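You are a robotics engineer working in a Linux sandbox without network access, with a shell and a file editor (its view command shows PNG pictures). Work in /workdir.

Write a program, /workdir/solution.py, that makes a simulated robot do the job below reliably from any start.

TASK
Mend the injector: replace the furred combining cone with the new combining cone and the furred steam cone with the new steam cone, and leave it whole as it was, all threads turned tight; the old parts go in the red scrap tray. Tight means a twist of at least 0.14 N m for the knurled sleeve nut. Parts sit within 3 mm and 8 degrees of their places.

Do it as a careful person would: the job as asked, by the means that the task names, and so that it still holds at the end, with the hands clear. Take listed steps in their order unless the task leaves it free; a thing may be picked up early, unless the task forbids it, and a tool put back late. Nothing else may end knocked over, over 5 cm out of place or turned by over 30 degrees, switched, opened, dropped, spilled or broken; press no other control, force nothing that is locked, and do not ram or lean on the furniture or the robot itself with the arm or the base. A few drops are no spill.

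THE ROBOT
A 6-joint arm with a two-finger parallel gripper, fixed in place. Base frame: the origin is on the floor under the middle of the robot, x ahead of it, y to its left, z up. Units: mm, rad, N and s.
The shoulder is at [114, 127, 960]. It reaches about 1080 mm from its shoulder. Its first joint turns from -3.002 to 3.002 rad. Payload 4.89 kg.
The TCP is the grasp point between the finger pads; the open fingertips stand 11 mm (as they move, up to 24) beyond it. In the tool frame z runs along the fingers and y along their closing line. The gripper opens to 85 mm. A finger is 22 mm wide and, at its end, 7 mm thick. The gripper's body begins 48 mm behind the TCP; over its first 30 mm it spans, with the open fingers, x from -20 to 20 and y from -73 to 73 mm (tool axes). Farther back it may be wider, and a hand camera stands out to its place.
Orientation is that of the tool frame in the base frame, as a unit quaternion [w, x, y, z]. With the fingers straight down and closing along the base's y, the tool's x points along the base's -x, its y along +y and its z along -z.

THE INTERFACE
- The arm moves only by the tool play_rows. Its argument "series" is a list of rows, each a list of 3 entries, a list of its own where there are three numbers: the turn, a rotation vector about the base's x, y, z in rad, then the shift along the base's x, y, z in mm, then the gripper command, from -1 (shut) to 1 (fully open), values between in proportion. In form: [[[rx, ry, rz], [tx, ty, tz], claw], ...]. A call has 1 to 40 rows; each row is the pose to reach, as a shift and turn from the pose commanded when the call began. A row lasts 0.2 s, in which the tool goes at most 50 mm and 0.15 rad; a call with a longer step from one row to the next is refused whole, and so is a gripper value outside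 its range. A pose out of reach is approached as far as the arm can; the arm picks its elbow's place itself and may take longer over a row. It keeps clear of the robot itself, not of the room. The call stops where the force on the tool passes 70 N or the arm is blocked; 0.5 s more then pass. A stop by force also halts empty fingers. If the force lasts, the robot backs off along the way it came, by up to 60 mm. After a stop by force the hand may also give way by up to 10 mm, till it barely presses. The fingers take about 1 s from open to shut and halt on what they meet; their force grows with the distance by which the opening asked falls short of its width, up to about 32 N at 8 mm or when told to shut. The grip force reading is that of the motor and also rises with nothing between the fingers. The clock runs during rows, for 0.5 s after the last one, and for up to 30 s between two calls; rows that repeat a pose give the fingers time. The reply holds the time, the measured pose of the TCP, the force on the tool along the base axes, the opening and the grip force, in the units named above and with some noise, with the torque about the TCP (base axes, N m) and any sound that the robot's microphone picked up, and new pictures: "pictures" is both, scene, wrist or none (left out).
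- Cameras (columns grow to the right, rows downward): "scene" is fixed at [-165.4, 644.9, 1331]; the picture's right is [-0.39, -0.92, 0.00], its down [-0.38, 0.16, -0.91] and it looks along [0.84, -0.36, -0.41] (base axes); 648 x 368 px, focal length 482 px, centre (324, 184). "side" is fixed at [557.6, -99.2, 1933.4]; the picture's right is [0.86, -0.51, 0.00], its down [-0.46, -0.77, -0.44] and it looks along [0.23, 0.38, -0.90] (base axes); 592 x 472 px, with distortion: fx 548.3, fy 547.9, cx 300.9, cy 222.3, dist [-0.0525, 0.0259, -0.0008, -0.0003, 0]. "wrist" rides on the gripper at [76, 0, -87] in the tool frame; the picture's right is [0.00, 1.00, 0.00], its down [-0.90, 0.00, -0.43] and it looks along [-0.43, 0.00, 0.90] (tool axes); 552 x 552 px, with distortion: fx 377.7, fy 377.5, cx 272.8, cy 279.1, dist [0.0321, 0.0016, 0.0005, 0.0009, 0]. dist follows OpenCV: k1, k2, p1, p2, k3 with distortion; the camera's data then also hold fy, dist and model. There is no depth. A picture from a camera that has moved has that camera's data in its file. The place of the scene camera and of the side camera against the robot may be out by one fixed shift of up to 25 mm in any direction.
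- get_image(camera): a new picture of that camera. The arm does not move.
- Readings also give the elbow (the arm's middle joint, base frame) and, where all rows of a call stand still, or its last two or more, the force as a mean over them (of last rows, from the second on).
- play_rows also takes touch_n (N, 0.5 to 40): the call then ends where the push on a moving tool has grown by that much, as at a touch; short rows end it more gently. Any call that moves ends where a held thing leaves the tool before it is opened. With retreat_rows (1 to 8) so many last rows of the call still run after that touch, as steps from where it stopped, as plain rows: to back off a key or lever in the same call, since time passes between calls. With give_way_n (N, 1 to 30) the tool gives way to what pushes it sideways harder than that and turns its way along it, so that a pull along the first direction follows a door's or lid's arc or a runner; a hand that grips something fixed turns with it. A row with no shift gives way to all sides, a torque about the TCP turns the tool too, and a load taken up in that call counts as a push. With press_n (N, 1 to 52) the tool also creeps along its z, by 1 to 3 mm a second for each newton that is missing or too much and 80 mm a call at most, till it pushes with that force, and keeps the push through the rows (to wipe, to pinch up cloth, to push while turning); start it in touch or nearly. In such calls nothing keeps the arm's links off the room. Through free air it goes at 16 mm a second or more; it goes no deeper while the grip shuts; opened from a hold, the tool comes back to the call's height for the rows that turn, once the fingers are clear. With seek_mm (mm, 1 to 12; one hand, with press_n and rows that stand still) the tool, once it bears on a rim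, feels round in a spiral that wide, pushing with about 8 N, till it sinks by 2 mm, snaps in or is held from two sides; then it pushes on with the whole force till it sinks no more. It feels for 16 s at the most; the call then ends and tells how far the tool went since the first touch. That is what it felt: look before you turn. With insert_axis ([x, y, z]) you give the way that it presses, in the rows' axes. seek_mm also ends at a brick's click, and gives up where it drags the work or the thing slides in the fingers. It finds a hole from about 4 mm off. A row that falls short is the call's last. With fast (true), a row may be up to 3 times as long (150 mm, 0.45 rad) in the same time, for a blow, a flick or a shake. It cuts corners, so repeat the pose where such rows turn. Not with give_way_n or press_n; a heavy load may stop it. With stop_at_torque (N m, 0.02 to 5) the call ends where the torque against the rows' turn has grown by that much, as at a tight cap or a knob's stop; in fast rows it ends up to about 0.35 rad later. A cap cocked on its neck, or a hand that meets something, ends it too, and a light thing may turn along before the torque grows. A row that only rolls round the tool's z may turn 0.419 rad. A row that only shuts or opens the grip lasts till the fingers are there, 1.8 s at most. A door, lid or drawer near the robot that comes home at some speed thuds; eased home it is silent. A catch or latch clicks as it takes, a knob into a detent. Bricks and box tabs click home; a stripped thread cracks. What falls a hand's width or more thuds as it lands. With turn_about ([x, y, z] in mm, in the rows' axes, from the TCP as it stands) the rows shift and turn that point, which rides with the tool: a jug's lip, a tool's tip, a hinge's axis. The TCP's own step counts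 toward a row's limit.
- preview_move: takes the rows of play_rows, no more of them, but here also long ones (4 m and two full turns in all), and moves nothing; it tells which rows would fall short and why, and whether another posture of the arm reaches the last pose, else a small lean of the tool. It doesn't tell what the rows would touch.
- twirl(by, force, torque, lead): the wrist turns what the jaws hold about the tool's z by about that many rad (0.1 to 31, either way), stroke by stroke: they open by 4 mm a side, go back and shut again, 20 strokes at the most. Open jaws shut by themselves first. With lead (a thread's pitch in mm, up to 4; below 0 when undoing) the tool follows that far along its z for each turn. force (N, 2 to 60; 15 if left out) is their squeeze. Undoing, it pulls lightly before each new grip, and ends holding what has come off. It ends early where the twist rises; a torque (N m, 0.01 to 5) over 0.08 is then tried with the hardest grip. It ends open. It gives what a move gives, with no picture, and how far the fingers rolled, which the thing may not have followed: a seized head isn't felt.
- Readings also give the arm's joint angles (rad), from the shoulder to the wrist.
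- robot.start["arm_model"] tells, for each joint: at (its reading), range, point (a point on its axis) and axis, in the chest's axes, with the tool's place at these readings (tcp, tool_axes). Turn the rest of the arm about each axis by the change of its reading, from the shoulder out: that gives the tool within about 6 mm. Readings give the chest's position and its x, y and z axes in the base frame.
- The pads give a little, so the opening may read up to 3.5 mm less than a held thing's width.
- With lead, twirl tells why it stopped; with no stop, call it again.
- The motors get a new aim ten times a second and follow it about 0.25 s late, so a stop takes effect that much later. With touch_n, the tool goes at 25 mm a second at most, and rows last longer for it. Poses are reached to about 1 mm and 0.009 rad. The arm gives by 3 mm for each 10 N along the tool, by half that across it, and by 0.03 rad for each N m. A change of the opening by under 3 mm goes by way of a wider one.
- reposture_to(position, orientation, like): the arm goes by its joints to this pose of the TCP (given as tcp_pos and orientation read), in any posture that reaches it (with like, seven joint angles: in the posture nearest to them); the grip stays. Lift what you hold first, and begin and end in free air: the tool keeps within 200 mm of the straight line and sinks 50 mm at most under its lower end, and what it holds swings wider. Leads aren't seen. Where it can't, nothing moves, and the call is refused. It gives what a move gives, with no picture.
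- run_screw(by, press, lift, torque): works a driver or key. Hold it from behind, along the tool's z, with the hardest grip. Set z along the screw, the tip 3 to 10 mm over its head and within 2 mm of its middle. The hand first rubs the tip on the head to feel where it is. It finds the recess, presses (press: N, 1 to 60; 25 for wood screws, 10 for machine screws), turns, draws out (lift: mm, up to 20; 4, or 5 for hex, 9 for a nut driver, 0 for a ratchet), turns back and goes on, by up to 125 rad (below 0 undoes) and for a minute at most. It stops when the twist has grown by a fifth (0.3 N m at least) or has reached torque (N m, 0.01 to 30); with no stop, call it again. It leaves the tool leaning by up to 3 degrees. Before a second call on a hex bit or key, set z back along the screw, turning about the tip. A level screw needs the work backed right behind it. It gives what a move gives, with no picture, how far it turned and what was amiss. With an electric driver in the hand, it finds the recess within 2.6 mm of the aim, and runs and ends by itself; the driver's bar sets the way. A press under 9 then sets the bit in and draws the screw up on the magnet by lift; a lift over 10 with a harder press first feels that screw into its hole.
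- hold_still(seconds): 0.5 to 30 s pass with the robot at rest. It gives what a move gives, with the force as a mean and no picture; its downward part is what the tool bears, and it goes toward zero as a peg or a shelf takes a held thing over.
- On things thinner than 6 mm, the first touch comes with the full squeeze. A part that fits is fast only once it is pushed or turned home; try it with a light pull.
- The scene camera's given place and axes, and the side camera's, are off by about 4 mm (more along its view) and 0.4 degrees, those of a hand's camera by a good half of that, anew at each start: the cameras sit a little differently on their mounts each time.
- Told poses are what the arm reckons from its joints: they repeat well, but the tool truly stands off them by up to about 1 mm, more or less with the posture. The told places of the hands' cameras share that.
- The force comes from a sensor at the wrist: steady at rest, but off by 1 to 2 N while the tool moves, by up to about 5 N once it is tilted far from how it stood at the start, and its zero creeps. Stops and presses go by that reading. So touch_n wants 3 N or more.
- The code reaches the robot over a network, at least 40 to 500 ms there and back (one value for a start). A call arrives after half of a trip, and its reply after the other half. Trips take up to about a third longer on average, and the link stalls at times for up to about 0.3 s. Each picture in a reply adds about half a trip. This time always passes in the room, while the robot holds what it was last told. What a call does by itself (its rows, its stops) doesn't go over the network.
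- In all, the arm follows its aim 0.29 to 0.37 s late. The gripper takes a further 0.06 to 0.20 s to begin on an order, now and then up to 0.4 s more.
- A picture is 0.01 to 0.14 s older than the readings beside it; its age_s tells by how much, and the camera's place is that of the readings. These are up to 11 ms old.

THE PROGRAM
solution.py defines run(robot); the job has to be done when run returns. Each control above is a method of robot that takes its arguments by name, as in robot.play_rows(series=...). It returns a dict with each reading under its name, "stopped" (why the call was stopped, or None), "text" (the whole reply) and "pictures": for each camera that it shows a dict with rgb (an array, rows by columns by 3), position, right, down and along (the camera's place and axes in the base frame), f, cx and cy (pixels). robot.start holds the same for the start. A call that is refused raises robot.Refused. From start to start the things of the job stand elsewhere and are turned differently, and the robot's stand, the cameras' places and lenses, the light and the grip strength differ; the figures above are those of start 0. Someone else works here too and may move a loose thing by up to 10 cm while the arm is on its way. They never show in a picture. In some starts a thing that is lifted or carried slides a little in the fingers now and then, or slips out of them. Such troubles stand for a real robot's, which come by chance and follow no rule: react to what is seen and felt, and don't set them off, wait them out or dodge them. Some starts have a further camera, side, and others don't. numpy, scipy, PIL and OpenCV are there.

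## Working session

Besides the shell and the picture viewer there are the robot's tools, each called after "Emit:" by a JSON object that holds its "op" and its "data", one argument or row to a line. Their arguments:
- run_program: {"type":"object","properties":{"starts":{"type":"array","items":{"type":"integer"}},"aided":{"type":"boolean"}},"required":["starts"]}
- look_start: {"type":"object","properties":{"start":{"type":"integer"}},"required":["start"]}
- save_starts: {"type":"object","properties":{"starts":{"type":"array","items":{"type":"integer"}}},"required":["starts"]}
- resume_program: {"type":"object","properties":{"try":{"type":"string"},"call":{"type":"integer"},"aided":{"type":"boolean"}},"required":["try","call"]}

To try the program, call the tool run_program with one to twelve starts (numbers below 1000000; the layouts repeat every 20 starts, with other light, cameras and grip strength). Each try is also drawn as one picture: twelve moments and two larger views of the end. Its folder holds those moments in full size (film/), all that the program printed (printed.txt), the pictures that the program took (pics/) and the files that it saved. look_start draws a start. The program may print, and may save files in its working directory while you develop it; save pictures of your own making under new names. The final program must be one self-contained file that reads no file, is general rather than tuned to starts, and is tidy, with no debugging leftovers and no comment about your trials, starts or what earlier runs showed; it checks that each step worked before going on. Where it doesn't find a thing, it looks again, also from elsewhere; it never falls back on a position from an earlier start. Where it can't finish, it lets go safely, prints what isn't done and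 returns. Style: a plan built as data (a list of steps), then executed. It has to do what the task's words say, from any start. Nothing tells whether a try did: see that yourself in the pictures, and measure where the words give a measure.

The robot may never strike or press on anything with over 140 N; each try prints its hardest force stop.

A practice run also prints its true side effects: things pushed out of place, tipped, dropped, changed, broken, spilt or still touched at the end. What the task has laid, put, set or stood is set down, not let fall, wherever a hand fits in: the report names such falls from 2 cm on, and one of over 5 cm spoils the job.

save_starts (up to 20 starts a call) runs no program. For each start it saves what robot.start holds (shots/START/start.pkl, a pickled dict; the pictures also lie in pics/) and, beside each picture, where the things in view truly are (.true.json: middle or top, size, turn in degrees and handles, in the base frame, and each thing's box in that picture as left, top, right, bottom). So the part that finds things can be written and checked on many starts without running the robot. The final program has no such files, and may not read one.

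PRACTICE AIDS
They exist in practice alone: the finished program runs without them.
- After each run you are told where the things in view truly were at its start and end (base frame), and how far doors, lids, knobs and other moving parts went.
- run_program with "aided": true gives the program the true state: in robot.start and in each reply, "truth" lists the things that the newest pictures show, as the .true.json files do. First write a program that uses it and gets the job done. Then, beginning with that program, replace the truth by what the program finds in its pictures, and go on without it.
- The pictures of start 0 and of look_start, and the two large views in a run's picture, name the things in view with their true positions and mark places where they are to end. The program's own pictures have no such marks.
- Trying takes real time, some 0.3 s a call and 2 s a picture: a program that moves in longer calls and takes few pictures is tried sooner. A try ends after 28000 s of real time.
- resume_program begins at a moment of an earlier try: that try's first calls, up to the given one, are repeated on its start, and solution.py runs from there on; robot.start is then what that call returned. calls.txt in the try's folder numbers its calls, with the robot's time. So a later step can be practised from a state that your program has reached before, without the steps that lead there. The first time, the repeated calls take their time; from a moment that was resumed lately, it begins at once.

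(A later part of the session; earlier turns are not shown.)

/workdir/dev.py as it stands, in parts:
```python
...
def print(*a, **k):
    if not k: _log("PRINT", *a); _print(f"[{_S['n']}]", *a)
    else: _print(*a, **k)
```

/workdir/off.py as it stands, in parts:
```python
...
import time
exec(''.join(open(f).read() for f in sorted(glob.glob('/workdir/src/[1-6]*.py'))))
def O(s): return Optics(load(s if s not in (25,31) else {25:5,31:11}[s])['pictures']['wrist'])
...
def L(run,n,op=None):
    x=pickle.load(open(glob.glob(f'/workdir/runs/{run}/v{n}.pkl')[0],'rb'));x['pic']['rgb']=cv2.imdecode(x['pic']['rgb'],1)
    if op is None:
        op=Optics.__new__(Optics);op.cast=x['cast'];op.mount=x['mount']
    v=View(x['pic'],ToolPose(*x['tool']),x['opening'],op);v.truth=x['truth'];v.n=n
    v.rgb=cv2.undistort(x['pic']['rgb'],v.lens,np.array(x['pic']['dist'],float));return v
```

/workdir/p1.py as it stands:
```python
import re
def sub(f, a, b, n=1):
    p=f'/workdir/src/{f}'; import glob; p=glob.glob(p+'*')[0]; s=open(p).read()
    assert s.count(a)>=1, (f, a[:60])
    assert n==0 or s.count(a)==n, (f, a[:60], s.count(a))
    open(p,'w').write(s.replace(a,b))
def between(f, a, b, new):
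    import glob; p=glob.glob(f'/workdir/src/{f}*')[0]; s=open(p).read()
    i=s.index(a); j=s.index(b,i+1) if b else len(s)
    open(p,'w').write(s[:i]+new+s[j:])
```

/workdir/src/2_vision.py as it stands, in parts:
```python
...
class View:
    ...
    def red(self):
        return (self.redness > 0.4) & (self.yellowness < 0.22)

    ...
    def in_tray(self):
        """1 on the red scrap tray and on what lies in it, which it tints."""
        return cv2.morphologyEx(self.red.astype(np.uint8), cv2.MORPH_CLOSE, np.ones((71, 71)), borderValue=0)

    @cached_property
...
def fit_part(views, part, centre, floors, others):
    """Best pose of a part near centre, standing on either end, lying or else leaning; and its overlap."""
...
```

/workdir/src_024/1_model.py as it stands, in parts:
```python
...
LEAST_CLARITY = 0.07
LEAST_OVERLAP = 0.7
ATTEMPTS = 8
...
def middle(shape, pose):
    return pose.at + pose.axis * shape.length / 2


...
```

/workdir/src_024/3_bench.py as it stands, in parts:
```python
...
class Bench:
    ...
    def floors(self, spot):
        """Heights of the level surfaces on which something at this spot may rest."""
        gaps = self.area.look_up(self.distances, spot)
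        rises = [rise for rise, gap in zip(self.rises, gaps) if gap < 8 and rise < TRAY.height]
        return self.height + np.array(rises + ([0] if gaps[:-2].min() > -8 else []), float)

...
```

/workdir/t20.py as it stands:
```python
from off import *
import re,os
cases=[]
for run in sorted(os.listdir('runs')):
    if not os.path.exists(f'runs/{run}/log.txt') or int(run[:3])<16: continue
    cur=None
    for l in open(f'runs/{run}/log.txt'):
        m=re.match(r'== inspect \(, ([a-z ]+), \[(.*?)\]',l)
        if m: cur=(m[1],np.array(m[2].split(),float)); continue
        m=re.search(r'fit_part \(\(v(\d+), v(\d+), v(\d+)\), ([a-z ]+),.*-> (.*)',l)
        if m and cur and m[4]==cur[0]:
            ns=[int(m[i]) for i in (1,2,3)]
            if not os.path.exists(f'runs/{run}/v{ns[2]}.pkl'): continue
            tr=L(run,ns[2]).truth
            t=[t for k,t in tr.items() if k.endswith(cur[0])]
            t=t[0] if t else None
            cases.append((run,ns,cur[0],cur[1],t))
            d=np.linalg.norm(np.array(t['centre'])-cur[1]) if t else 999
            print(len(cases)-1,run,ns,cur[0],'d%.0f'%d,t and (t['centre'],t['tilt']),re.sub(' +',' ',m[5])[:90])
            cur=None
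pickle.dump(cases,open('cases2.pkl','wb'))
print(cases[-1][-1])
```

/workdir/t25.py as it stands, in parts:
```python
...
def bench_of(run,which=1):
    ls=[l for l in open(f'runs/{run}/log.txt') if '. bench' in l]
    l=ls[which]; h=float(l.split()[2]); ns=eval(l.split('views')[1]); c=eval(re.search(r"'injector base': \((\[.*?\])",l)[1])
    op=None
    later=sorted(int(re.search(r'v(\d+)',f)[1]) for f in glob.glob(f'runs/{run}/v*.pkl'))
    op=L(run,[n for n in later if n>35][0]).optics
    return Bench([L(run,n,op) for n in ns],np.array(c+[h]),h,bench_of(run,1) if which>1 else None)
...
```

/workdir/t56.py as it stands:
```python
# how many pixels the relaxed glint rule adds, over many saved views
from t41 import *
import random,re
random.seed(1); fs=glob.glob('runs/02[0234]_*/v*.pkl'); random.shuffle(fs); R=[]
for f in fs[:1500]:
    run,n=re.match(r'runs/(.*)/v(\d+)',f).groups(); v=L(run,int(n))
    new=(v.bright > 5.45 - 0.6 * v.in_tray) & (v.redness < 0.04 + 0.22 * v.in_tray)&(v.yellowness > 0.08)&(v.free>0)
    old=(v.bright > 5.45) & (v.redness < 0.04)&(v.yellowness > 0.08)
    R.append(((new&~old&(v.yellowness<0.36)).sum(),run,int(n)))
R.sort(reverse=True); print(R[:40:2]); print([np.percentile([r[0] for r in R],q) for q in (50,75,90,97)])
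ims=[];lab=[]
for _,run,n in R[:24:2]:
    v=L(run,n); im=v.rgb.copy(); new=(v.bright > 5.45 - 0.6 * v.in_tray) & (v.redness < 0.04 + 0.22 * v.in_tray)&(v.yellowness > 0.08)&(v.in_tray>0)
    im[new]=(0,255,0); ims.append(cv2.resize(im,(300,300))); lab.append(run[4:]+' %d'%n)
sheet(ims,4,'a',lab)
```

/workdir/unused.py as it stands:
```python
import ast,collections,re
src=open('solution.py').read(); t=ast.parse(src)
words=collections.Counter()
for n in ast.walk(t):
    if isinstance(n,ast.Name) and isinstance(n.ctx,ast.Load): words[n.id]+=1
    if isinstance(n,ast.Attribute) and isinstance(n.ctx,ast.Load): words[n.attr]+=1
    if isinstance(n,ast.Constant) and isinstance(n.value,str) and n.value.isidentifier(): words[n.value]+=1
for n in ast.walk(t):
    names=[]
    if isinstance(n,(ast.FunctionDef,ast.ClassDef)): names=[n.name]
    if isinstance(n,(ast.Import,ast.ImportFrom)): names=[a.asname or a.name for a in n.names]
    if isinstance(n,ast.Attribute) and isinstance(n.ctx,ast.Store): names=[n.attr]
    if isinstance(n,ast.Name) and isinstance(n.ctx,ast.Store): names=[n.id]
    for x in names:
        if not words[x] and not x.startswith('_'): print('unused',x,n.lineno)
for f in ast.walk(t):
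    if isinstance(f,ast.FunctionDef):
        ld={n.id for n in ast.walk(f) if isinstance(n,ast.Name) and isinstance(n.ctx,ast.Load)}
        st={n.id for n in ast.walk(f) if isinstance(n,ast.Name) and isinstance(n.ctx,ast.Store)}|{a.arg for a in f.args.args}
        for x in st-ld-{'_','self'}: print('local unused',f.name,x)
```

View /workdir/viz/a.png

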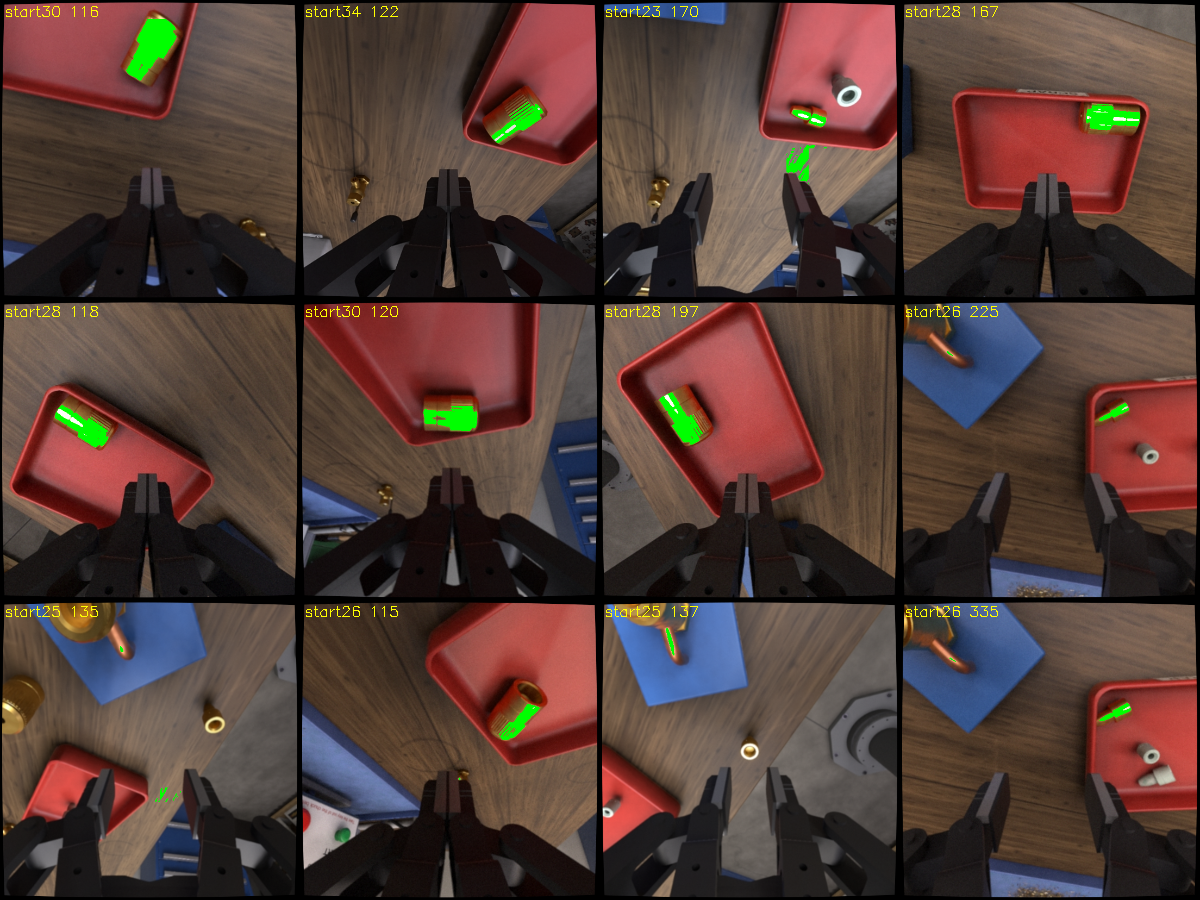

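```bash
cd /workdir && python3 - <<'EOF'
from p1 import *
sub('2_', """        return cv2.morphologyEx(self.red.astype(np.uint8), cv2.MORPH_CLOSE, np.ones((71, 71)), borderValue=0)
""", """        shown = (self.red * self.free).astype(np.uint8)
        return cv2.morphologyEx(shown, cv2.MORPH_CLOSE, np.ones((71, 71)), borderValue=0)
""")
EOF
python3 t56.py | head -1 | cut -c1-400; python3 t20.py > t20.out
cat > t57.py <<'EOF'
import sys,glob
from t41 import *
exec(''.join(open(f).read() for f in sorted(glob.glob(sys.argv[1]+'/[1-6]*.py'))),sys.modules['off'].__dict__)
import off
last=None
for k,(run,ns,name,spot,t) in enumerate(cases):
    if int(run[:3])<20: continue
    try:
        if run!=last: b=bench_of(run,1); last=run
    except Exception as e: continue
    vs=[off.L(run,n) for n in ns]; part={p.name:p for p in off.PARTS}[name]
    pose,ov=off.fit_part(vs,part,spot,b.floors(spot),b.fixtures)
    if pose is None: continue
    print(k,run,name.replace(' ','_'),'%.3f %.1f'%(ov,np.linalg.norm(middle(part.shape,pose)-t['centre']) if t else 99),flush=True)
EOF
(OMP_NUM_THREADS=1 timeout 560 python3 t57.py src > a.out 2>&1 &  OMP_NUM_THREADS=1 timeout 560 python3 t57.py src_024 > b.out 2>&1; wait); wc -l a.out b.out; paste a.out b.out | awk '{d=$4-$9; if (d>0.025||d<-0.025) print $1,$2,$3,"new",$4,$5,"old",$9,$10}'
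```

```text
[(np.int64(1562), '023_start30', 116), (np.int64(1216), '024_start34', 122), (np.int64(715), '023_start28', 171), (np.int64(688), '020_start32', 235), (np.int64(570), '020_start32', 261), (np.int64(496), '023_start28', 169), (np.int64(302), '023_start30', 211), (np.int64(274), '023_start25', 377), (np.int64(260), '024_start26', 115), (np.int64(248), '024_start25', 137), (np.int64(244), '023_start2
  434 a.out
  434 b.out
  868 total
319 021_start29 sleeve_nut new 0.952 1.1 old 0.925 1.1
404 022_start29 sleeve_nut new 0.917 0.4 old 0.868 0.4
473 023_start21 new_steam_cone new 0.915 0.3 old 0.874 0.3
514 023_start26 new_combining_cone new 0.900 2.2 old 0.857 2.2
516 023_start26 new_combining_cone new 0.881 1.2 old 0.853 1.0
519 023_start26 new_combining_cone new 0.872 1.6 old 0.809 1.8
520 023_start26 new_combining_cone new 0.868 1.2 old 0.828 0.8
523 023_start27 sleeve_nut new 0.925 1.5 old 0.877 1.5
536 023_start28 sleeve_nut new 0.896 0.9 old 0.852 0.9
549 023_start30 sleeve_nut new 0.931 2.1 old 0.847 2.1
584 024_start26 sleeve_nut new 0.943 1.3 old 0.843 1.3
586 024_start26 new_combining_cone new 0.906 0.4 old 0.860 0.4
587 024_start26 new_combining_cone new 0.917 0.9 old 0.889 0.9
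588 024_start26 new_combining_cone new 0.917 0.6 old 0.833 0.6
599 024_start28 sleeve_nut new 0.936 0.6 old 0.897 0.6
624 024_start33 new_combining_cone new 0.906 2.4 old 0.878 2.4
635 024_start34 sleeve_nut new 0.946 1.9 old 0.862 1.9
637 024_start34 new_combining_cone new 0.918 1.1 old 0.893 1.1
638 024_start34 new_combining_cone new 0.900 0.8 old 0.811 0.8
639 024_start34 new_combining_cone new 0.916 0.8 old 0.880 0.8
```

```bash
cd /workdir && echo "false (far from truth), highest:"; awk '$5>12' a.out | sort -k4 -r | head -14; echo "true, lowest:"; awk '$5<=12' a.out | sort -k4 | head -10
```

```text
false (far from truth), highest:
393 022_start24 new_combining_cone 0.871 60.4
594 024_start28 new_combining_cone 0.700 264.4
232 020_start34 new_combining_cone 0.674 176.9
422 022_start35 new_combining_cone 0.671 144.1
632 024_start34 new_combining_cone 0.670 177.4
531 023_start28 new_combining_cone 0.666 263.6
546 023_start30 new_combining_cone 0.633 133.2
615 024_start31 new_combining_cone 0.592 156.2
368 021_start38 new_combining_cone 0.584 101.3
564 024_start22 new_steam_cone 0.579 138.8
578 024_start25 new_steam_cone 0.576 200.7
579 024_start25 new_steam_cone 0.562 197.5
580 024_start25 new_steam_cone 0.557 201.3
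567 024_start22 new_steam_cone 0.538 139.4
true, lowest:
618 024_start31 new_combining_cone 0.787 0.9
616 024_start31 new_combining_cone 0.810 1.4
515 023_start26 new_combining_cone 0.815 2.0
243 020_start35 new_combining_cone 0.822 0.6
614 024_start31 new_combining_cone 0.822 4.1
504 023_start25 new_steam_cone 0.826 2.5
611 024_start31 new_combining_cone 0.827 0.7
557 024_start22 new_combining_cone 0.830 0.8
442 022_start37 new_steam_cone 0.832 0.7
443 022_start37 new_steam_cone 0.833 1.3
```

```bash
cd /workdir && sed -i 's/^LEAST_OVERLAP = 0.7$/LEAST_OVERLAP = 0.73/' src/1_model.py && ./build.sh && python3 unused.py; awk 'length>120' solution.py | wc -l; grep -n -i "truth\|pickle\|open(\|debug\|todo\|start [0-9]" solution.py; md5sum solution.py; cp solution.py final_a.py
```

```text
1592 solution.py
unused run 1585
local unused footprints count
0
fbe35c603a78698c20a4bdc9221e6052  solution.py
```

Emit:
{"op": "run_program", "data": {
  "starts": [41,42,43,44,45,46,47,48,49,50,52,53],
  "aided": false
}}

```text
start 41: the program ran to its end; ended at 674 s after 285 calls; force stops 0; side effects: none; picture: runs/025_start41/film.png
truly, at the start (base frame, mm): injector body middle [675.0, 556.0, 899.0], turned -41.0 degrees; new combining cone middle [581.0, 506.0, 874.0], turned -52.0 degrees; new steam cone middle [712.0, 614.0, 871.0], turned 24.0 degrees; knurled sleeve nut middle [675.0, 556.0, 951.0], turned -41.0 degrees; red scrap tray top [558.0, 716.0, 864.0], turned 126.0 degrees
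truly, at the end (base frame, mm): injector body middle [675.0, 556.0, 899.0], turned -41.0 degrees; new combining cone middle [674.0, 556.0, 938.0], turned -52.0 degrees; new steam cone middle [674.0, 555.0, 956.0], turned 68.0 degrees; knurled sleeve nut middle [675.0, 556.0, 951.0], turned 95.0 degrees; furred combining cone middle [533.0, 727.0, 878.0], turned -40.0 degrees; furred steam cone middle [575.0, 693.0, 875.0], turned 5.0 degrees; red scrap tray top [558.0, 716.0, 864.0], turned 126.0 degrees; red scrap tray middle [558.0, 716.0, 874.0], turned -54.0 degrees; cone board middle [825.0, 438.0, 873.0], turned -74.0 degrees
truly, parts that move: whistle valve lever turns from 0 (shut) to 12 (open) degrees: -0 at the start, -0 to -0 on the way, -0 at the end; cross slide handwheel turns from 0 (shut) to 360 (open) degrees: 0 at the start, 0 to 0 on the way, 0 at the end; large carriage handwheel turns from 0 (shut) to 360 (open) degrees: -0 at the start, -0 to -0 on the way, -0 at the end; feed lever turns from 0 (shut) to 50 (open) degrees: 0 at the start, 0 to 0 on the way, 0 at the end; tool post lever turns from 0 (shut) to 90 (open) degrees: 0 at the start, 0 to 0 on the way, 0 at the end; top slide slides from -8 (shut) to 30 (open) mm: -0 at the start, -0 to -0 on the way, -0 at the end; direction switch turns from -45 (shut) to 45 (open) degrees: 45 at the start, 45 to 45 on the way, 45 at the end; cross slide slides from -20 (shut) to 12 (open) mm: 0 at the start, 0 to 0 on the way, 0 at the end
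fit the new steam cone: a part is no longer where it was
The injector is mended.

start 42: the program ran to its end; ended at 534 s after 242 calls; force stops 0; side effects: none; picture: runs/025_start42/film.png
truly, at the start (base frame, mm): injector body middle [658.0, 585.0, 899.0], turned -82.0 degrees; new combining cone middle [747.0, 308.0, 874.0], turned -2.0 degrees; new steam cone middle [774.0, 389.0, 871.0], turned 95.0 degrees; knurled sleeve nut middle [658.0, 585.0, 951.0], turned -82.0 degrees; red scrap tray top [489.0, 690.0, 864.0], turned 130.0 degrees
truly, at the end (base frame, mm): injector body middle [658.0, 585.0, 899.0], turned -82.0 degrees; new combining cone middle [659.0, 585.0, 938.0], turned 14.0 degrees; new steam cone middle [659.0, 586.0, 956.0], turned 111.0 degrees; knurled sleeve nut middle [658.0, 585.0, 951.0], turned 19.0 degrees; furred combining cone middle [471.0, 713.0, 878.0], turned -22.0 degrees; furred steam cone middle [507.0, 670.0, 875.0], turned -22.0 degrees; red scrap tray top [489.0, 690.0, 864.0], turned 130.0 degrees; cone board middle [697.0, 389.0, 873.0], turned -43.0 degrees; red scrap tray middle [489.0, 690.0, 874.0], turned -50.0 degrees
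truly, parts that move: whistle valve lever turns from 0 (shut) to 12 (open) degrees: -0 at the start, -0 to -0 on the way, -0 at the end; cross slide handwheel turns from 0 (shut) to 360 (open) degrees: 0 at the start, 0 to 0 on the way, 0 at the end; tool post lever turns from 0 (shut) to 90 (open) degrees: 0 at the start, 0 to 0 on the way, 0 at the end; large carriage handwheel turns from 0 (shut) to 360 (open) degrees: -0 at the start, -0 to -0 on the way, -0 at the end; feed lever turns from 0 (shut) to 50 (open) degrees: 0 at the start, 0 to 0 on the way, 0 at the end; top slide slides from -8 (shut) to 30 (open) mm: -0 at the start, -0 to -0 on the way, -0 at the end; small top slide handwheel turns from 0 (shut) to 360 (open) degrees: -0 at the start, -0 to -0 on the way, -0 at the end; cross slide slides from -20 (shut) to 12 (open) mm: 0 at the start, 0 to 0 on the way, 0 at the end
The injector is mended.

start 43: the program ran to its end; ended at 623 s after 242 calls; force stops 0; side effects: none; picture: runs/025_start43/film.png
truly, at the start (base frame, mm): injector body middle [600.0, 666.0, 899.0], turned -36.0 degrees; new combining cone middle [613.0, 417.0, 884.0], turned -161.0 degrees; new steam cone middle [477.0, 455.0, 871.0], turned -18.0 degrees; knurled sleeve nut middle [600.0, 666.0, 951.0], turned -36.0 degrees; red scrap tray top [479.0, 599.0, 864.0], turned 142.0 degrees; cone board middle [691.0, 399.0, 873.0], turned -40.0 degrees
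truly, at the end (base frame, mm): injector body middle [600.0, 666.0, 899.0], turned -36.0 degrees; new combining cone middle [600.0, 666.0, 938.0], turned -146.0 degrees; new steam cone middle [600.0, 666.0, 956.0], turned -22.0 degrees; knurled sleeve nut middle [600.0, 666.0, 951.0], turned 137.0 degrees; furred combining cone middle [458.0, 614.0, 878.0], turned -52.0 degrees; furred steam cone middle [503.0, 580.0, 875.0], turned -80.0 degrees; red scrap tray top [479.0, 599.0, 864.0], turned 142.0 degrees; red scrap tray middle [479.0, 599.0, 874.0], turned -38.0 degrees; cone board middle [691.0, 399.0, 873.0], turned -40.0 degrees; cross slide handwheel middle [764.0, 695.0, 998.0], turned to 0.0 degrees (shut 0.0, open 360.0); union nut middle [431.0, 827.0, 888.0], turned -33.0 degrees; whistle valve lever middle [418.0, 836.0, 893.0], turned to -0.0 degrees (shut 0.0, open 12.0); whistle valve middle [432.0, 827.0, 875.0], turned -33.0 degrees
truly, parts that move: cross slide handwheel turns from 0 (shut) to 360 (open) degrees: 0 at the start, 0 to 0 on the way, 0 at the end; tool post lever turns from 0 (shut) to 90 (open) degrees: 0 at the start, 0 to 0 on the way, 0 at the end; feed lever turns from 0 (shut) to 50 (open) degrees: 0 at the start, 0 to 0 on the way, 0 at the end; top slide slides from -8 (shut) to 30 (open) mm: -0 at the start, -0 to -0 on the way, -0 at the end; large carriage handwheel turns from 0 (shut) to 360 (open) degrees: -0 at the start, -0 to -0 on the way, -0 at the end; small top slide handwheel turns from 0 (shut) to 360 (open) degrees: -0 at the start, -0 to -0 on the way, -0 at the end; direction switch turns from -45 (shut) to 45 (open) degrees: 45 at the start, 45 to 45 on the way, 45 at the end; whistle valve lever turns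 from 0 (shut) to 12 (open) degrees: -0 at the start, -0 to -0 on the way, -0 at the end
The injector is mended.

start 44: the program ran to its end; ended at 629 s after 261 calls; force stops 0; side effects: none; picture: runs/025_start44/film.png
truly, at the start (base frame, mm): injector body middle [652.0, 513.0, 899.0], turned -36.0 degrees; new combining cone middle [773.0, 369.0, 884.0], turned 12.0 degrees; new steam cone middle [841.0, 329.0, 866.0], turned -145.0 degrees; knurled sleeve nut middle [652.0, 513.0, 951.0], turned -36.0 degrees; red scrap tray top [537.0, 644.0, 864.0], turned 126.0 degrees
truly, at the end (base frame, mm): injector body middle [652.0, 513.0, 899.0], turned -36.0 degrees; new combining cone middle [652.0, 513.0, 938.0], turned 29.0 degrees; new steam cone middle [651.0, 512.0, 956.0], turned -22.0 degrees; knurled sleeve nut middle [652.0, 513.0, 951.0], turned 166.0 degrees; furred combining cone middle [522.0, 668.0, 878.0], turned 23.0 degrees; furred steam cone middle [554.0, 623.0, 875.0], turned 24.0 degrees; red scrap tray top [537.0, 644.0, 864.0], turned 126.0 degrees; cone board middle [737.0, 367.0, 873.0], turned -42.0 degrees; red scrap tray middle [537.0, 644.0, 874.0], turned -54.0 degrees
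truly, parts that move: whistle valve lever turns from 0 (shut) to 12 (open) degrees: -0 at the start, -0 to -0 on the way, -0 at the end; cross slide handwheel turns from 0 (shut) to 360 (open) degrees: 0 at the start, 0 to 0 on the way, 0 at the end; large carriage handwheel turns from 0 (shut) to 360 (open) degrees: -0 at the start, -0 to -0 on the way, -0 at the end; feed lever turns from 0 (shut) to 50 (open) degrees: 0 at the start, 0 to 0 on the way, 0 at the end; tool post lever turns from 0 (shut) to 90 (open) degrees: 0 at the start, 0 to 0 on the way, 0 at the end; top slide slides from -8 (shut) to 30 (open) mm: -0 at the start, -0 to -0 on the way, -0 at the end; small top slide handwheel turns from 0 (shut) to 360 (open) degrees: -0 at the start, -0 to -0 on the way, -0 at the end; cross slide slides from -20 (shut) to 12 (open) mm: 0 at the start, 0 to 0 on the way, 0 at the end
The injector is mended.

start 45: the program ran to its end; ended at 567 s after 245 calls; force stops 0; side effects: none; picture: runs/025_start45/film.png
truly, at the start (base frame, mm): injector body middle [588.0, 581.0, 899.0], turned -4.0 degrees; new combining cone middle [480.0, 558.0, 874.0], turned 43.0 degrees; new steam cone middle [711.0, 371.0, 881.0], turned -129.0 degrees; knurled sleeve nut middle [588.0, 581.0, 951.0], turned -4.0 degrees; red scrap tray top [437.0, 738.0, 864.0], turned 116.0 degrees; cone board middle [664.0, 424.0, 873.0], turned -46.0 degrees
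truly, at the end (base frame, mm): injector body middle [588.0, 581.0, 899.0], turned -4.0 degrees; new combining cone middle [588.0, 581.0, 938.0], turned -76.0 degrees; new steam cone middle [588.0, 581.0, 956.0], turned -98.0 degrees; knurled sleeve nut middle [588.0, 581.0, 951.0], turned 139.0 degrees; furred combining cone middle [426.0, 763.0, 878.0], turned 56.0 degrees; furred steam cone middle [450.0, 713.0, 875.0], turned 55.0 degrees; red scrap tray top [437.0, 738.0, 864.0], turned 116.0 degrees; cone board middle [664.0, 424.0, 873.0], turned -46.0 degrees; red scrap tray middle [437.0, 738.0, 874.0], turned -64.0 degrees
truly, parts that move: whistle valve lever turns from 0 (shut) to 12 (open) degrees: -0 at the start, -0 to -0 on the way, -0 at the end; cross slide handwheel turns from 0 (shut) to 360 (open) degrees: 0 at the start, 0 to 0 on the way, 0 at the end; large carriage handwheel turns from 0 (shut) to 360 (open) degrees: -0 at the start, -0 to -0 on the way, -0 at the end; feed lever turns from 0 (shut) to 50 (open) degrees: 0 at the start, 0 to 0 on the way, 0 at the end; tool post lever turns from 0 (shut) to 90 (open) degrees: 0 at the start, 0 to 0 on the way, 0 at the end; top slide slides from -8 (shut) to 30 (open) mm: -0 at the start, -0 to -0 on the way, -0 at the end; small top slide handwheel turns from 0 (shut) to 360 (open) degrees: -0 at the start, -0 to -0 on the way, -0 at the end; cross slide slides from -20 (shut) to 12 (open) mm: 0 at the start, 0 to 0 on the way, 0 at the end
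The injector is mended.

start 46: the program ran to its end; ended at 626 s after 244 calls; force stops 0; side effects: none; picture: runs/025_start46/film.png
truly, at the start (base frame, mm): injector body middle [610.0, 541.0, 899.0], turned -77.0 degrees; new combining cone middle [580.0, 436.0, 874.0], turned 12.0 degrees; new steam cone middle [764.0, 459.0, 871.0], turned -34.0 degrees; knurled sleeve nut middle [610.0, 541.0, 951.0], turned -77.0 degrees; red scrap tray top [500.0, 704.0, 864.0], turned 154.0 degrees
truly, at the end (base frame, mm): injector body middle [610.0, 541.0, 899.0], turned -77.0 degrees; new combining cone middle [610.0, 541.0, 938.0], turned 27.0 degrees; new steam cone middle [610.0, 541.0, 956.0], turned -25.0 degrees; knurled sleeve nut middle [610.0, 541.0, 951.0], turned 34.0 degrees; furred combining cone middle [473.0, 723.0, 878.0], turned -119.0 degrees; furred steam cone middle [524.0, 694.0, 875.0], turned -61.0 degrees; red scrap tray top [500.0, 704.0, 864.0], turned 154.0 degrees; cone board middle [732.0, 383.0, 873.0], turned -49.0 degrees; red scrap tray middle [500.0, 704.0, 874.0], turned -26.0 degrees
truly, parts that move: whistle valve lever turns from 0 (shut) to 12 (open) degrees: -0 at the start, -0 to -0 on the way, -0 at the end; cross slide handwheel turns from 0 (shut) to 360 (open) degrees: 0 at the start, 0 to 0 on the way, 0 at the end; large carriage handwheel turns from 0 (shut) to 360 (open) degrees: -0 at the start, -0 to -0 on the way, -0 at the end; feed lever turns from 0 (shut) to 50 (open) degrees: 0 at the start, 0 to 0 on the way, 0 at the end; tool post lever turns from 0 (shut) to 90 (open) degrees: 0 at the start, 0 to 0 on the way, 0 at the end; top slide slides from -8 (shut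) to 30 (open) mm: -0 at the start, -0 to -0 on the way, -0 at the end; small top slide handwheel turns from 0 (shut) to 360 (open) degrees: -0 at the start, -0 to -0 on the way, -0 at the end; cross slide slides from -20 (shut) to 12 (open) mm: 0 at the start, 0 to 0 on the way, 0 at the end
The injector is mended.

start 47: the program ran to its end; ended at 581 s after 245 calls; force stops 0; side effects: none; picture: runs/025_start47/film.png
truly, at the start (base frame, mm): injector body middle [634.0, 563.0, 899.0], turned -37.0 degrees; new combining cone middle [841.0, 420.0, 874.0], turned 57.0 degrees; new steam cone middle [680.0, 646.0, 871.0], turned 176.0 degrees; knurled sleeve nut middle [634.0, 563.0, 951.0], turned -37.0 degrees; red scrap tray top [499.0, 736.0, 864.0], turned 147.0 degrees
truly, at the end (base frame, mm): injector body middle [634.0, 563.0, 899.0], turned -37.0 degrees; new combining cone middle [634.0, 563.0, 938.0], turned 88.0 degrees; new steam cone middle [633.0, 563.0, 956.0], turned 176.0 degrees; knurled sleeve nut middle [634.0, 563.0, 951.0], turned -163.0 degrees; furred combining cone middle [477.0, 752.0, 878.0], turned -52.0 degrees; furred steam cone middle [523.0, 722.0, 875.0], turned -96.0 degrees; red scrap tray top [499.0, 736.0, 864.0], turned 147.0 degrees; cone board middle [751.0, 432.0, 873.0], turned -29.0 degrees; red scrap tray middle [499.0, 736.0, 874.0], turned -33.0 degrees
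truly, parts that move: whistle valve lever turns from 0 (shut) to 12 (open) degrees: -0 at the start, -0 to -0 on the way, -0 at the end; cross slide handwheel turns from 0 (shut) to 360 (open) degrees: 0 at the start, 0 to 0 on the way, 0 at the end; large carriage handwheel turns from 0 (shut) to 360 (open) degrees: -0 at the start, -0 to -0 on the way, -0 at the end; feed lever turns from 0 (shut) to 50 (open) degrees: 0 at the start, 0 to 0 on the way, 0 at the end; tool post lever turns from 0 (shut) to 90 (open) degrees: 0 at the start, 0 to 0 on the way, 0 at the end; top slide slides from -8 (shut) to 30 (open) mm: -0 at the start, -0 to -0 on the way, -0 at the end; small top slide handwheel turns from 0 (shut) to 360 (open) degrees: -0 at the start, -0 to -0 on the way, -0 at the end; cross slide slides from -20 (shut) to 12 (open) mm: 0 at the start, 0 to 0 on the way, 0 at the end
The injector is mended.

start 48: the program ran to its end; ended at 727 s after 300 calls; force stops 0; side effects: none; picture: runs/025_start48/film.png
truly, at the start (base frame, mm): injector body middle [527.0, 626.0, 899.0], turned -44.0 degrees; new combining cone middle [679.0, 426.0, 884.0], turned 3.0 degrees; new steam cone middle [453.0, 563.0, 871.0], turned 79.0 degrees; knurled sleeve nut middle [527.0, 626.0, 951.0], turned -44.0 degrees; red scrap tray top [400.0, 754.0, 864.0], turned 148.0 degrees
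truly, at the end (base frame, mm): injector body middle [527.0, 626.0, 899.0], turned -44.0 degrees; new combining cone middle [527.0, 626.0, 938.0], turned 57.0 degrees; new steam cone middle [527.0, 625.0, 956.0], turned 79.0 degrees; knurled sleeve nut middle [527.0, 626.0, 951.0], turned 4.0 degrees; furred combining cone middle [377.0, 769.0, 878.0], turned 31.0 degrees; furred steam cone middle [424.0, 739.0, 875.0], turned -6.0 degrees; red scrap tray top [400.0, 754.0, 864.0], turned 148.0 degrees; cone board middle [649.0, 454.0, 873.0], turned -38.0 degrees; red scrap tray middle [400.0, 754.0, 874.0], turned -32.0 degrees
truly, parts that move: whistle valve lever turns from 0 (shut) to 12 (open) degrees: -0 at the start, -0 to -0 on the way, -0 at the end; cross slide handwheel turns from 0 (shut) to 360 (open) degrees: 0 at the start, 0 to 0 on the way, 0 at the end; large carriage handwheel turns from 0 (shut) to 360 (open) degrees: -0 at the start, -0 to -0 on the way, -0 at the end; feed lever turns from 0 (shut) to 50 (open) degrees: 0 at the start, 0 to 0 on the way, 0 at the end; tool post lever turns from 0 (shut) to 90 (open) degrees: 0 at the start, 0 to 0 on the way, 0 at the end; top slide slides from -8 (shut) to 30 (open) mm: -0 at the start, -0 to -0 on the way, -0 at the end; direction switch turns from -45 (shut) to 45 (open) degrees: 45 at the start, 45 to 45 on the way, 45 at the end; small top slide handwheel turns from 0 (shut) to 360 (open) degrees: -0 at the start, -0 to -0 on the way, -0 at the end
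fit the new combining cone: the new combining cone slipped out of the fingers
The injector is mended.

start 49: the program ran to its end; ended at 549 s after 288 calls; force stops 0; side effects: ij nut is still touched; picture: runs/025_start49/film.png
truly, at the start (base frame, mm): injector body middle [663.0, 613.0, 899.0], turned -82.0 degrees; new combining cone middle [763.0, 333.0, 884.0], turned 110.0 degrees; new steam cone middle [728.0, 381.0, 881.0], turned -46.0 degrees; knurled sleeve nut middle [663.0, 613.0, 951.0], turned -82.0 degrees; red scrap tray top [490.0, 531.0, 864.0], turned 135.0 degrees; cone board middle [760.0, 315.0, 873.0], turned -63.0 degrees
truly, at the end (base frame, mm): injector body middle [663.0, 613.0, 899.0], turned -82.0 degrees; new combining cone middle [763.0, 333.0, 884.0], turned 110.0 degrees; new steam cone middle [728.0, 381.0, 881.0], turned -46.0 degrees; knurled sleeve nut middle [563.0, 637.0, 882.0], turned -109.0 degrees; furred combining cone middle [663.0, 612.0, 938.0], turned -82.0 degrees; furred steam cone middle [664.0, 612.0, 956.0], turned -82.0 degrees; red scrap tray top [490.0, 531.0, 864.0], turned 135.0 degrees; union nut middle [502.0, 757.0, 888.0], turned -33.0 degrees; whistle valve middle [502.0, 757.0, 875.0], turned -33.0 degrees; red scrap tray middle [490.0, 531.0, 874.0], turned -45.0 degrees; red stop button middle [675.0, 842.0, 932.0], slid to -0.0 (shut 0.0, open 5.0); direction switch middle [676.0, 840.0, 985.0], turned to 45.0 degrees (shut -45.0, open 45.0); green start button middle [619.0, 900.0, 932.0], slid to -0.0 (shut 0.0, open 5.0); speed dial middle [622.0, 894.0, 987.0], turned to 40.0 degrees (shut -120.0, open 120.0); cross slide handwheel middle [835.0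, 625.0, 998.0], turned to 0.0 degrees (shut 0.0, open 360.0); large carriage handwheel middle [847.0, 661.0, 918.0], turned to -0.0 degrees (shut 0.0, open 360.0)
truly, parts that move: whistle valve lever turns from 0 (shut) to 12 (open) degrees: -0 at the start, -0 to -0 on the way, -0 at the end; speed dial turns from -120 (shut) to 120 (open) degrees: 40 at the start, 40 to 40 on the way, 40 at the end; direction switch turns from -45 (shut) to 45 (open) degrees: 45 at the start, 45 to 45 on the way, 45 at the end; red isolator switch turns from 0 (shut) to 90 (open) degrees: 90 at the start, 90 to 90 on the way, 90 at the end; green start button slides from 0 (shut) to 5 (open) mm: -0 at the start, -0 to -0 on the way, -0 at the end; red stop button slides from 0 (shut) to 5 (open) mm: -0 at the start, -0 to -0 on the way, -0 at the end; cross slide handwheel turns from 0 (shut) to 360 (open) degrees: 0 at the start, 0 to 0 on the way, 0 at the end; tool post lever turns from 0 (shut) to 90 (open) degrees: 0 at the start, 0 to 0 on the way, 0 at the end
unscrew the sleeve nut and stand it aside: something is in the way of the sleeve nut
unscrew the sleeve nut and stand it aside: something is in the way of the sleeve nut
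unscrew the sleeve nut and stand it aside: something is in the way of the sleeve nut
unscrew the sleeve nut and stand it aside: something is in the way of the sleeve nut
unscrew the sleeve nut and stand it aside: something is in the way of the sleeve nut
unscrew the sleeve nut and stand it aside: something is in the way of the sleeve nut
unscrew the sleeve nut and stand it aside: something is in the way of the sleeve nut
unscrew the sleeve nut and stand it aside: something is in the way of the sleeve nut
take the hand clear: something is in the way of the sleeve nut
take the hand clear: something is in the way of the sleeve nut
take the hand clear: something is in the way of the sleeve nut
take the hand clear: something is in the way of the sleeve nut
take the hand clear: something is in the way of the sleeve nut
take the hand clear: something is in the way of the sleeve nut
take the hand clear: something is in the way of the sleeve nut
take the hand clear: something is in the way of the sleeve nut
Not done: unscrew the sleeve nut and stand it aside; put the furred steam cone in the scrap tray; put the furred combining cone in the scrap tray; fit the new combining cone; fit the new steam cone; screw the sleeve nut on tight; take the hand clear

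start 50: the program ran to its end; ended at 621 s after 243 calls; force stops 0; side effects: none; picture: runs/025_start50/film.png
truly, at the start (base frame, mm): injector body middle [679.0, 605.0, 899.0], turned -28.0 degrees; new combining cone middle [479.0, 497.0, 874.0], turned -68.0 degrees; new steam cone middle [577.0, 585.0, 871.0], turned 114.0 degrees; knurled sleeve nut middle [679.0, 605.0, 951.0], turned -28.0 degrees; red scrap tray top [436.0, 608.0, 864.0], turned 138.0 degrees; red scrap tray middle [436.0, 608.0, 874.0], turned -42.0 degrees
truly, at the end (base frame, mm): injector body middle [678.0, 605.0, 899.0], turned -28.0 degrees; new combining cone middle [679.0, 605.0, 938.0], turned -143.0 degrees; new steam cone middle [679.0, 605.0, 956.0], turned -6.0 degrees; knurled sleeve nut middle [678.0, 605.0, 951.0], turned 37.0 degrees; furred combining cone middle [416.0, 627.0, 878.0], turned 46.0 degrees; furred steam cone middle [456.0, 589.0, 875.0], turned -22.0 degrees; red scrap tray top [436.0, 608.0, 864.0], turned 138.0 degrees; red scrap tray middle [436.0, 608.0, 874.0], turned -42.0 degrees; cone board middle [676.0, 402.0, 873.0], turned -42.0 degrees; cross slide handwheel middle [729.0, 731.0, 998.0], turned to 0.0 degrees (shut 0.0, open 360.0); tool post lever middle [776.0, 812.0, 1101.0], turned to 0.0 degrees (shut 0.0, open 90.0)
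truly, parts that move: whistle valve lever turns from 0 (shut) to 12 (open) degrees: -0 at the start, -0 to -0 on the way, -0 at the end; cross slide handwheel turns from 0 (shut) to 360 (open) degrees: 0 at the start, 0 to 0 on the way, 0 at the end; direction switch turns from -45 (shut) to 45 (open) degrees: 45 at the start, 45 to 45 on the way, 45 at the end; tool post lever turns from 0 (shut) to 90 (open) degrees: 0 at the start, 0 to 0 on the way, 0 at the end; speed dial turns from -120 (shut) to 120 (open) degrees: 40 at the start, 40 to 40 on the way, 40 at the end; red stop button slides from 0 (shut) to 5 (open) mm: -0 at the start, -0 to -0 on the way, -0 at the end; large carriage handwheel turns from 0 (shut) to 360 (open) degrees: -0 at the start, -0 to -0 on the way, -0 at the end; top slide slides from -8 (shut) to 30 (open) mm: -0 at the start, -0 to -0 on the way, -0 at the end
The injector is mended.

start 52: the program ran to its end; ended at 601 s after 244 calls; force stops 0; side effects: none; picture: runs/025_start52/film.png
truly, at the start (base frame, mm): injector body middle [549.0, 623.0, 899.0], turned -85.0 degrees; new combining cone middle [571.0, 453.0, 874.0], turned -138.0 degrees; new steam cone middle [521.0, 510.0, 871.0], turned -136.0 degrees; knurled sleeve nut middle [549.0, 623.0, 951.0], turned -85.0 degrees; red scrap tray top [439.0, 754.0, 864.0], turned 150.0 degrees
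truly, at the end (base frame, mm): injector body middle [549.0, 623.0, 899.0], turned -85.0 degrees; new combining cone middle [549.0, 623.0, 938.0], turned -138.0 degrees; new steam cone middle [549.0, 623.0, 956.0], turned -115.0 degrees; knurled sleeve nut middle [549.0, 623.0, 951.0], turned -11.0 degrees; furred combining cone middle [414.0, 771.0, 878.0], turned -145.0 degrees; furred steam cone middle [463.0, 743.0, 875.0], turned -69.0 degrees; red scrap tray top [439.0, 754.0, 864.0], turned 150.0 degrees; cone board middle [686.0, 500.0, 873.0], turned -29.0 degrees; red scrap tray middle [439.0, 754.0, 874.0], turned -30.0 degrees
truly, parts that move: whistle valve lever turns from 0 (shut) to 12 (open) degrees: -0 at the start, -0 to -0 on the way, -0 at the end; cross slide handwheel turns from 0 (shut) to 360 (open) degrees: 0 at the start, 0 to 0 on the way, 0 at the end; large carriage handwheel turns from 0 (shut) to 360 (open) degrees: -0 at the start, -0 to -0 on the way, -0 at the end; feed lever turns from 0 (shut) to 50 (open) degrees: 0 at the start, 0 to 0 on the way, 0 at the end; tool post lever turns from 0 (shut) to 90 (open) degrees: 0 at the start, 0 to 0 on the way, 0 at the end; top slide slides from -8 (shut) to 30 (open) mm: -0 at the start, -0 to -0 on the way, -0 at the end; cross slide slides from -20 (shut) to 12 (open) mm: 0 at the start, 0 to 0 on the way, 0 at the end; small top slide handwheel turns from 0 (shut) to 360 (open) degrees: -0 at the start, -0 to -0 on the way, -0 at the end
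The injector is mended.

start 53: the program ran to its end; ended at 573 s after 244 calls; force stops 0; side effects: none; picture: runs/025_start53/film.png
truly, at the start (base frame, mm): injector body middle [666.0, 569.0, 899.0], turned -44.0 degrees; new combining cone middle [753.0, 531.0, 874.0], turned -36.0 degrees; new steam cone middle [786.0, 318.0, 871.0], turned -144.0 degrees; knurled sleeve nut middle [666.0, 569.0, 951.0], turned -44.0 degrees; red scrap tray top [512.0, 700.0, 864.0], turned 133.0 degrees
truly, at the end (base frame, mm): injector body middle [666.0, 569.0, 899.0], turned -44.0 degrees; new combining cone middle [666.0, 569.0, 938.0], turned -22.0 degrees; new steam cone middle [666.0, 569.0, 956.0], turned -145.0 degrees; knurled sleeve nut middle [666.0, 569.0, 951.0], turned 66.0 degrees; furred combining cone middle [492.0, 722.0, 878.0], turned 46.0 degrees; furred steam cone middle [530.0, 681.0, 875.0], turned -43.0 degrees; red scrap tray top [512.0, 700.0, 864.0], turned 133.0 degrees; red scrap tray middle [512.0, 700.0, 874.0], turned -47.0 degrees; cone board middle [803.0, 396.0, 873.0], turned -43.0 degrees
truly, parts that move: whistle valve lever turns from 0 (shut) to 12 (open) degrees: -0 at the start, -0 to -0 on the way, -0 at the end; cross slide handwheel turns from 0 (shut) to 360 (open) degrees: 0 at the start, 0 to 0 on the way, 0 at the end; large carriage handwheel turns from 0 (shut) to 360 (open) degrees: -0 at the start, -0 to -0 on the way, -0 at the end; feed lever turns from 0 (shut) to 50 (open) degrees: 0 at the start, 0 to 0 on the way, 0 at the end; tool post lever turns from 0 (shut) to 90 (open) degrees: 0 at the start, 0 to 0 on the way, 0 at the end; top slide slides from -8 (shut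) to 30 (open) mm: -0 at the start, -0 to -0 on the way, -0 at the end; direction switch turns from -45 (shut) to 45 (open) degrees: 45 at the start, 45 to 45 on the way, 45 at the end; small top slide handwheel turns from 0 (shut) to 360 (open) degrees: -0 at the start, -0 to -0 on the way, -0 at the end
The injector is mended.
```

View /workdir/runs/025_start49/film.png

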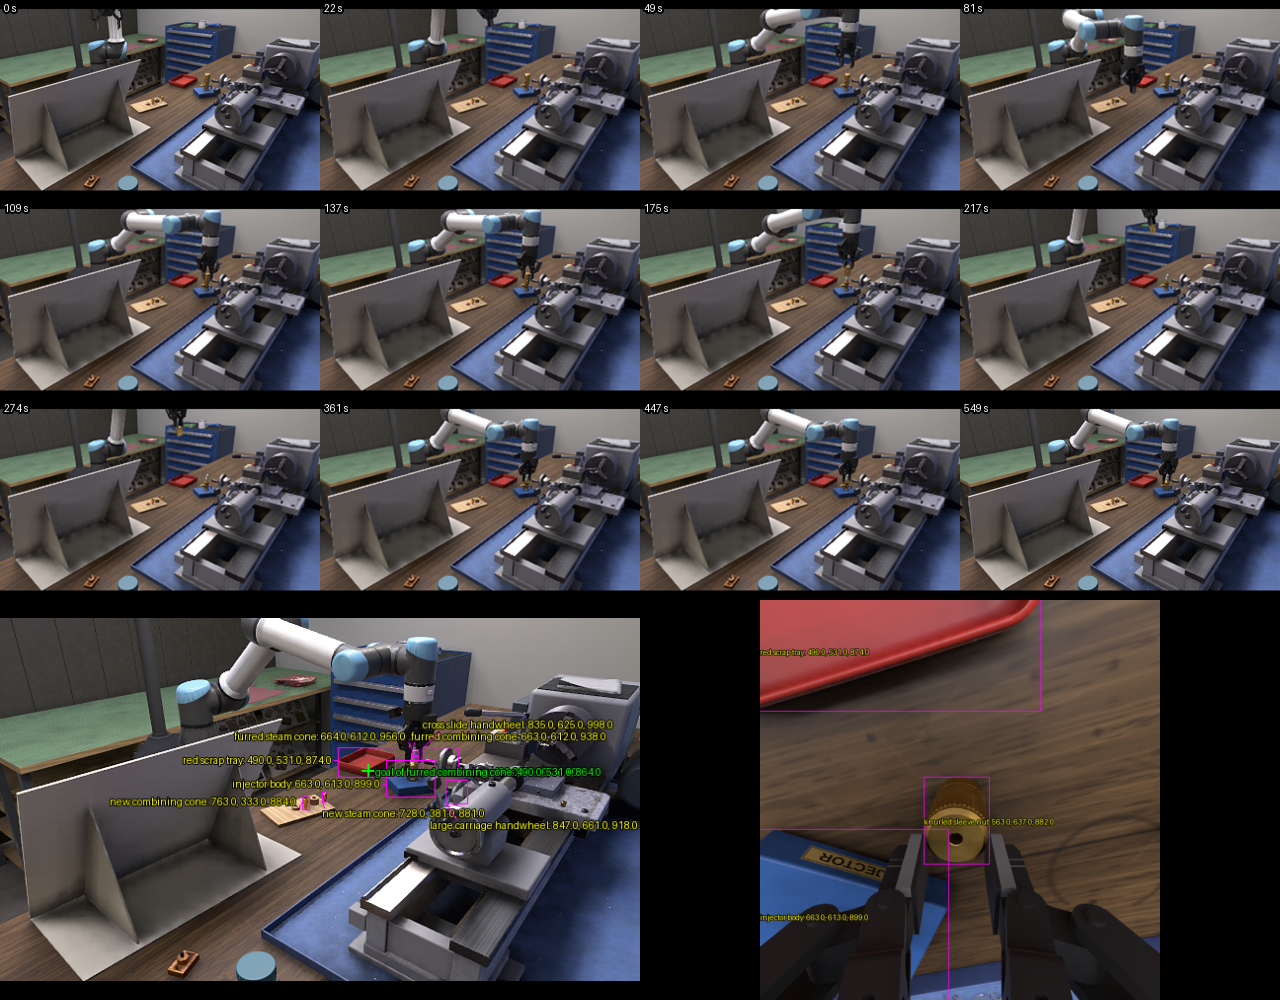

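```bash
cd /workdir/runs/025_start49 && ls; ls pics | wc -l; sed -n '44,112p' calls.txt | cut -c1-210
```

```text
calls.txt
film
film.png
pics
printed.txt
solution.py
188
44 85.7 s play_rows
45 89.2 s play_rows
46 90.1 s play_rows
47 91.9 s play_rows
48 96.7 s play_rows
49 97.7 s play_rows
50 101.3 s play_rows
51 102.8 s play_rows
52 104.1 s play_rows
53 108.0 s play_rows
54 109.4 s play_rows
55 110.3 s play_rows
56 112.5 s play_rows
57 115.8 s play_rows
58 117.2 s play_rows
59 121.1 s play_rows
60 122.4 s play_rows
61 123.3 s play_rows
62 124.5 s play_rows
63 127.8 s play_rows
64 129.1 s play_rows
65 133.1 s play_rows
66 134.5 s play_rows
67 135.4 s play_rows
68 137.2 s play_rows
69 140.5 s play_rows
70 141.8 s play_rows
71 145.7 s play_rows
72 147.1 s play_rows
73 148.0 s play_rows
74 149.7 s play_rows
75 153.1 s play_rows
76 154.8 s play_rows
77 158.7 s play_rows
78 160.0 s play_rows
79 161.0 s play_rows
80 162.1 s play_rows
81 165.4 s play_rows
82 166.9 s play_rows
83 170.9 s play_rows
84 172.2 s play_rows
85 174.5 s play_rows
86 180.1 s play_rows
87 182.9 s play_rows
88 184.1 s hold_still
89 186.4 s play_rows
90 189.4 s play_rows
91 190.3 s play_rows
92 192.2 s play_rows
93 193.1 s play_rows
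94 194.9 s play_rows
95 195.9 s play_rows
96 197.7 s play_rows
97 198.6 s play_rows
98 200.4 s play_rows
99 201.4 s play_rows
100 205.3 s play_rows
101 208.1 s play_rows
102 209.3 s hold_still
103 211.6 s play_rows
104 214.2 s play_rows
105 215.2 s play_rows
106 217.0 s play_rows
107 217.9 s play_rows
108 219.8 s play_rows
109 220.7 s play_rows
110 222.5 s play_rows
111 223.4 s play_rows
112 225.3 s play_rows
```

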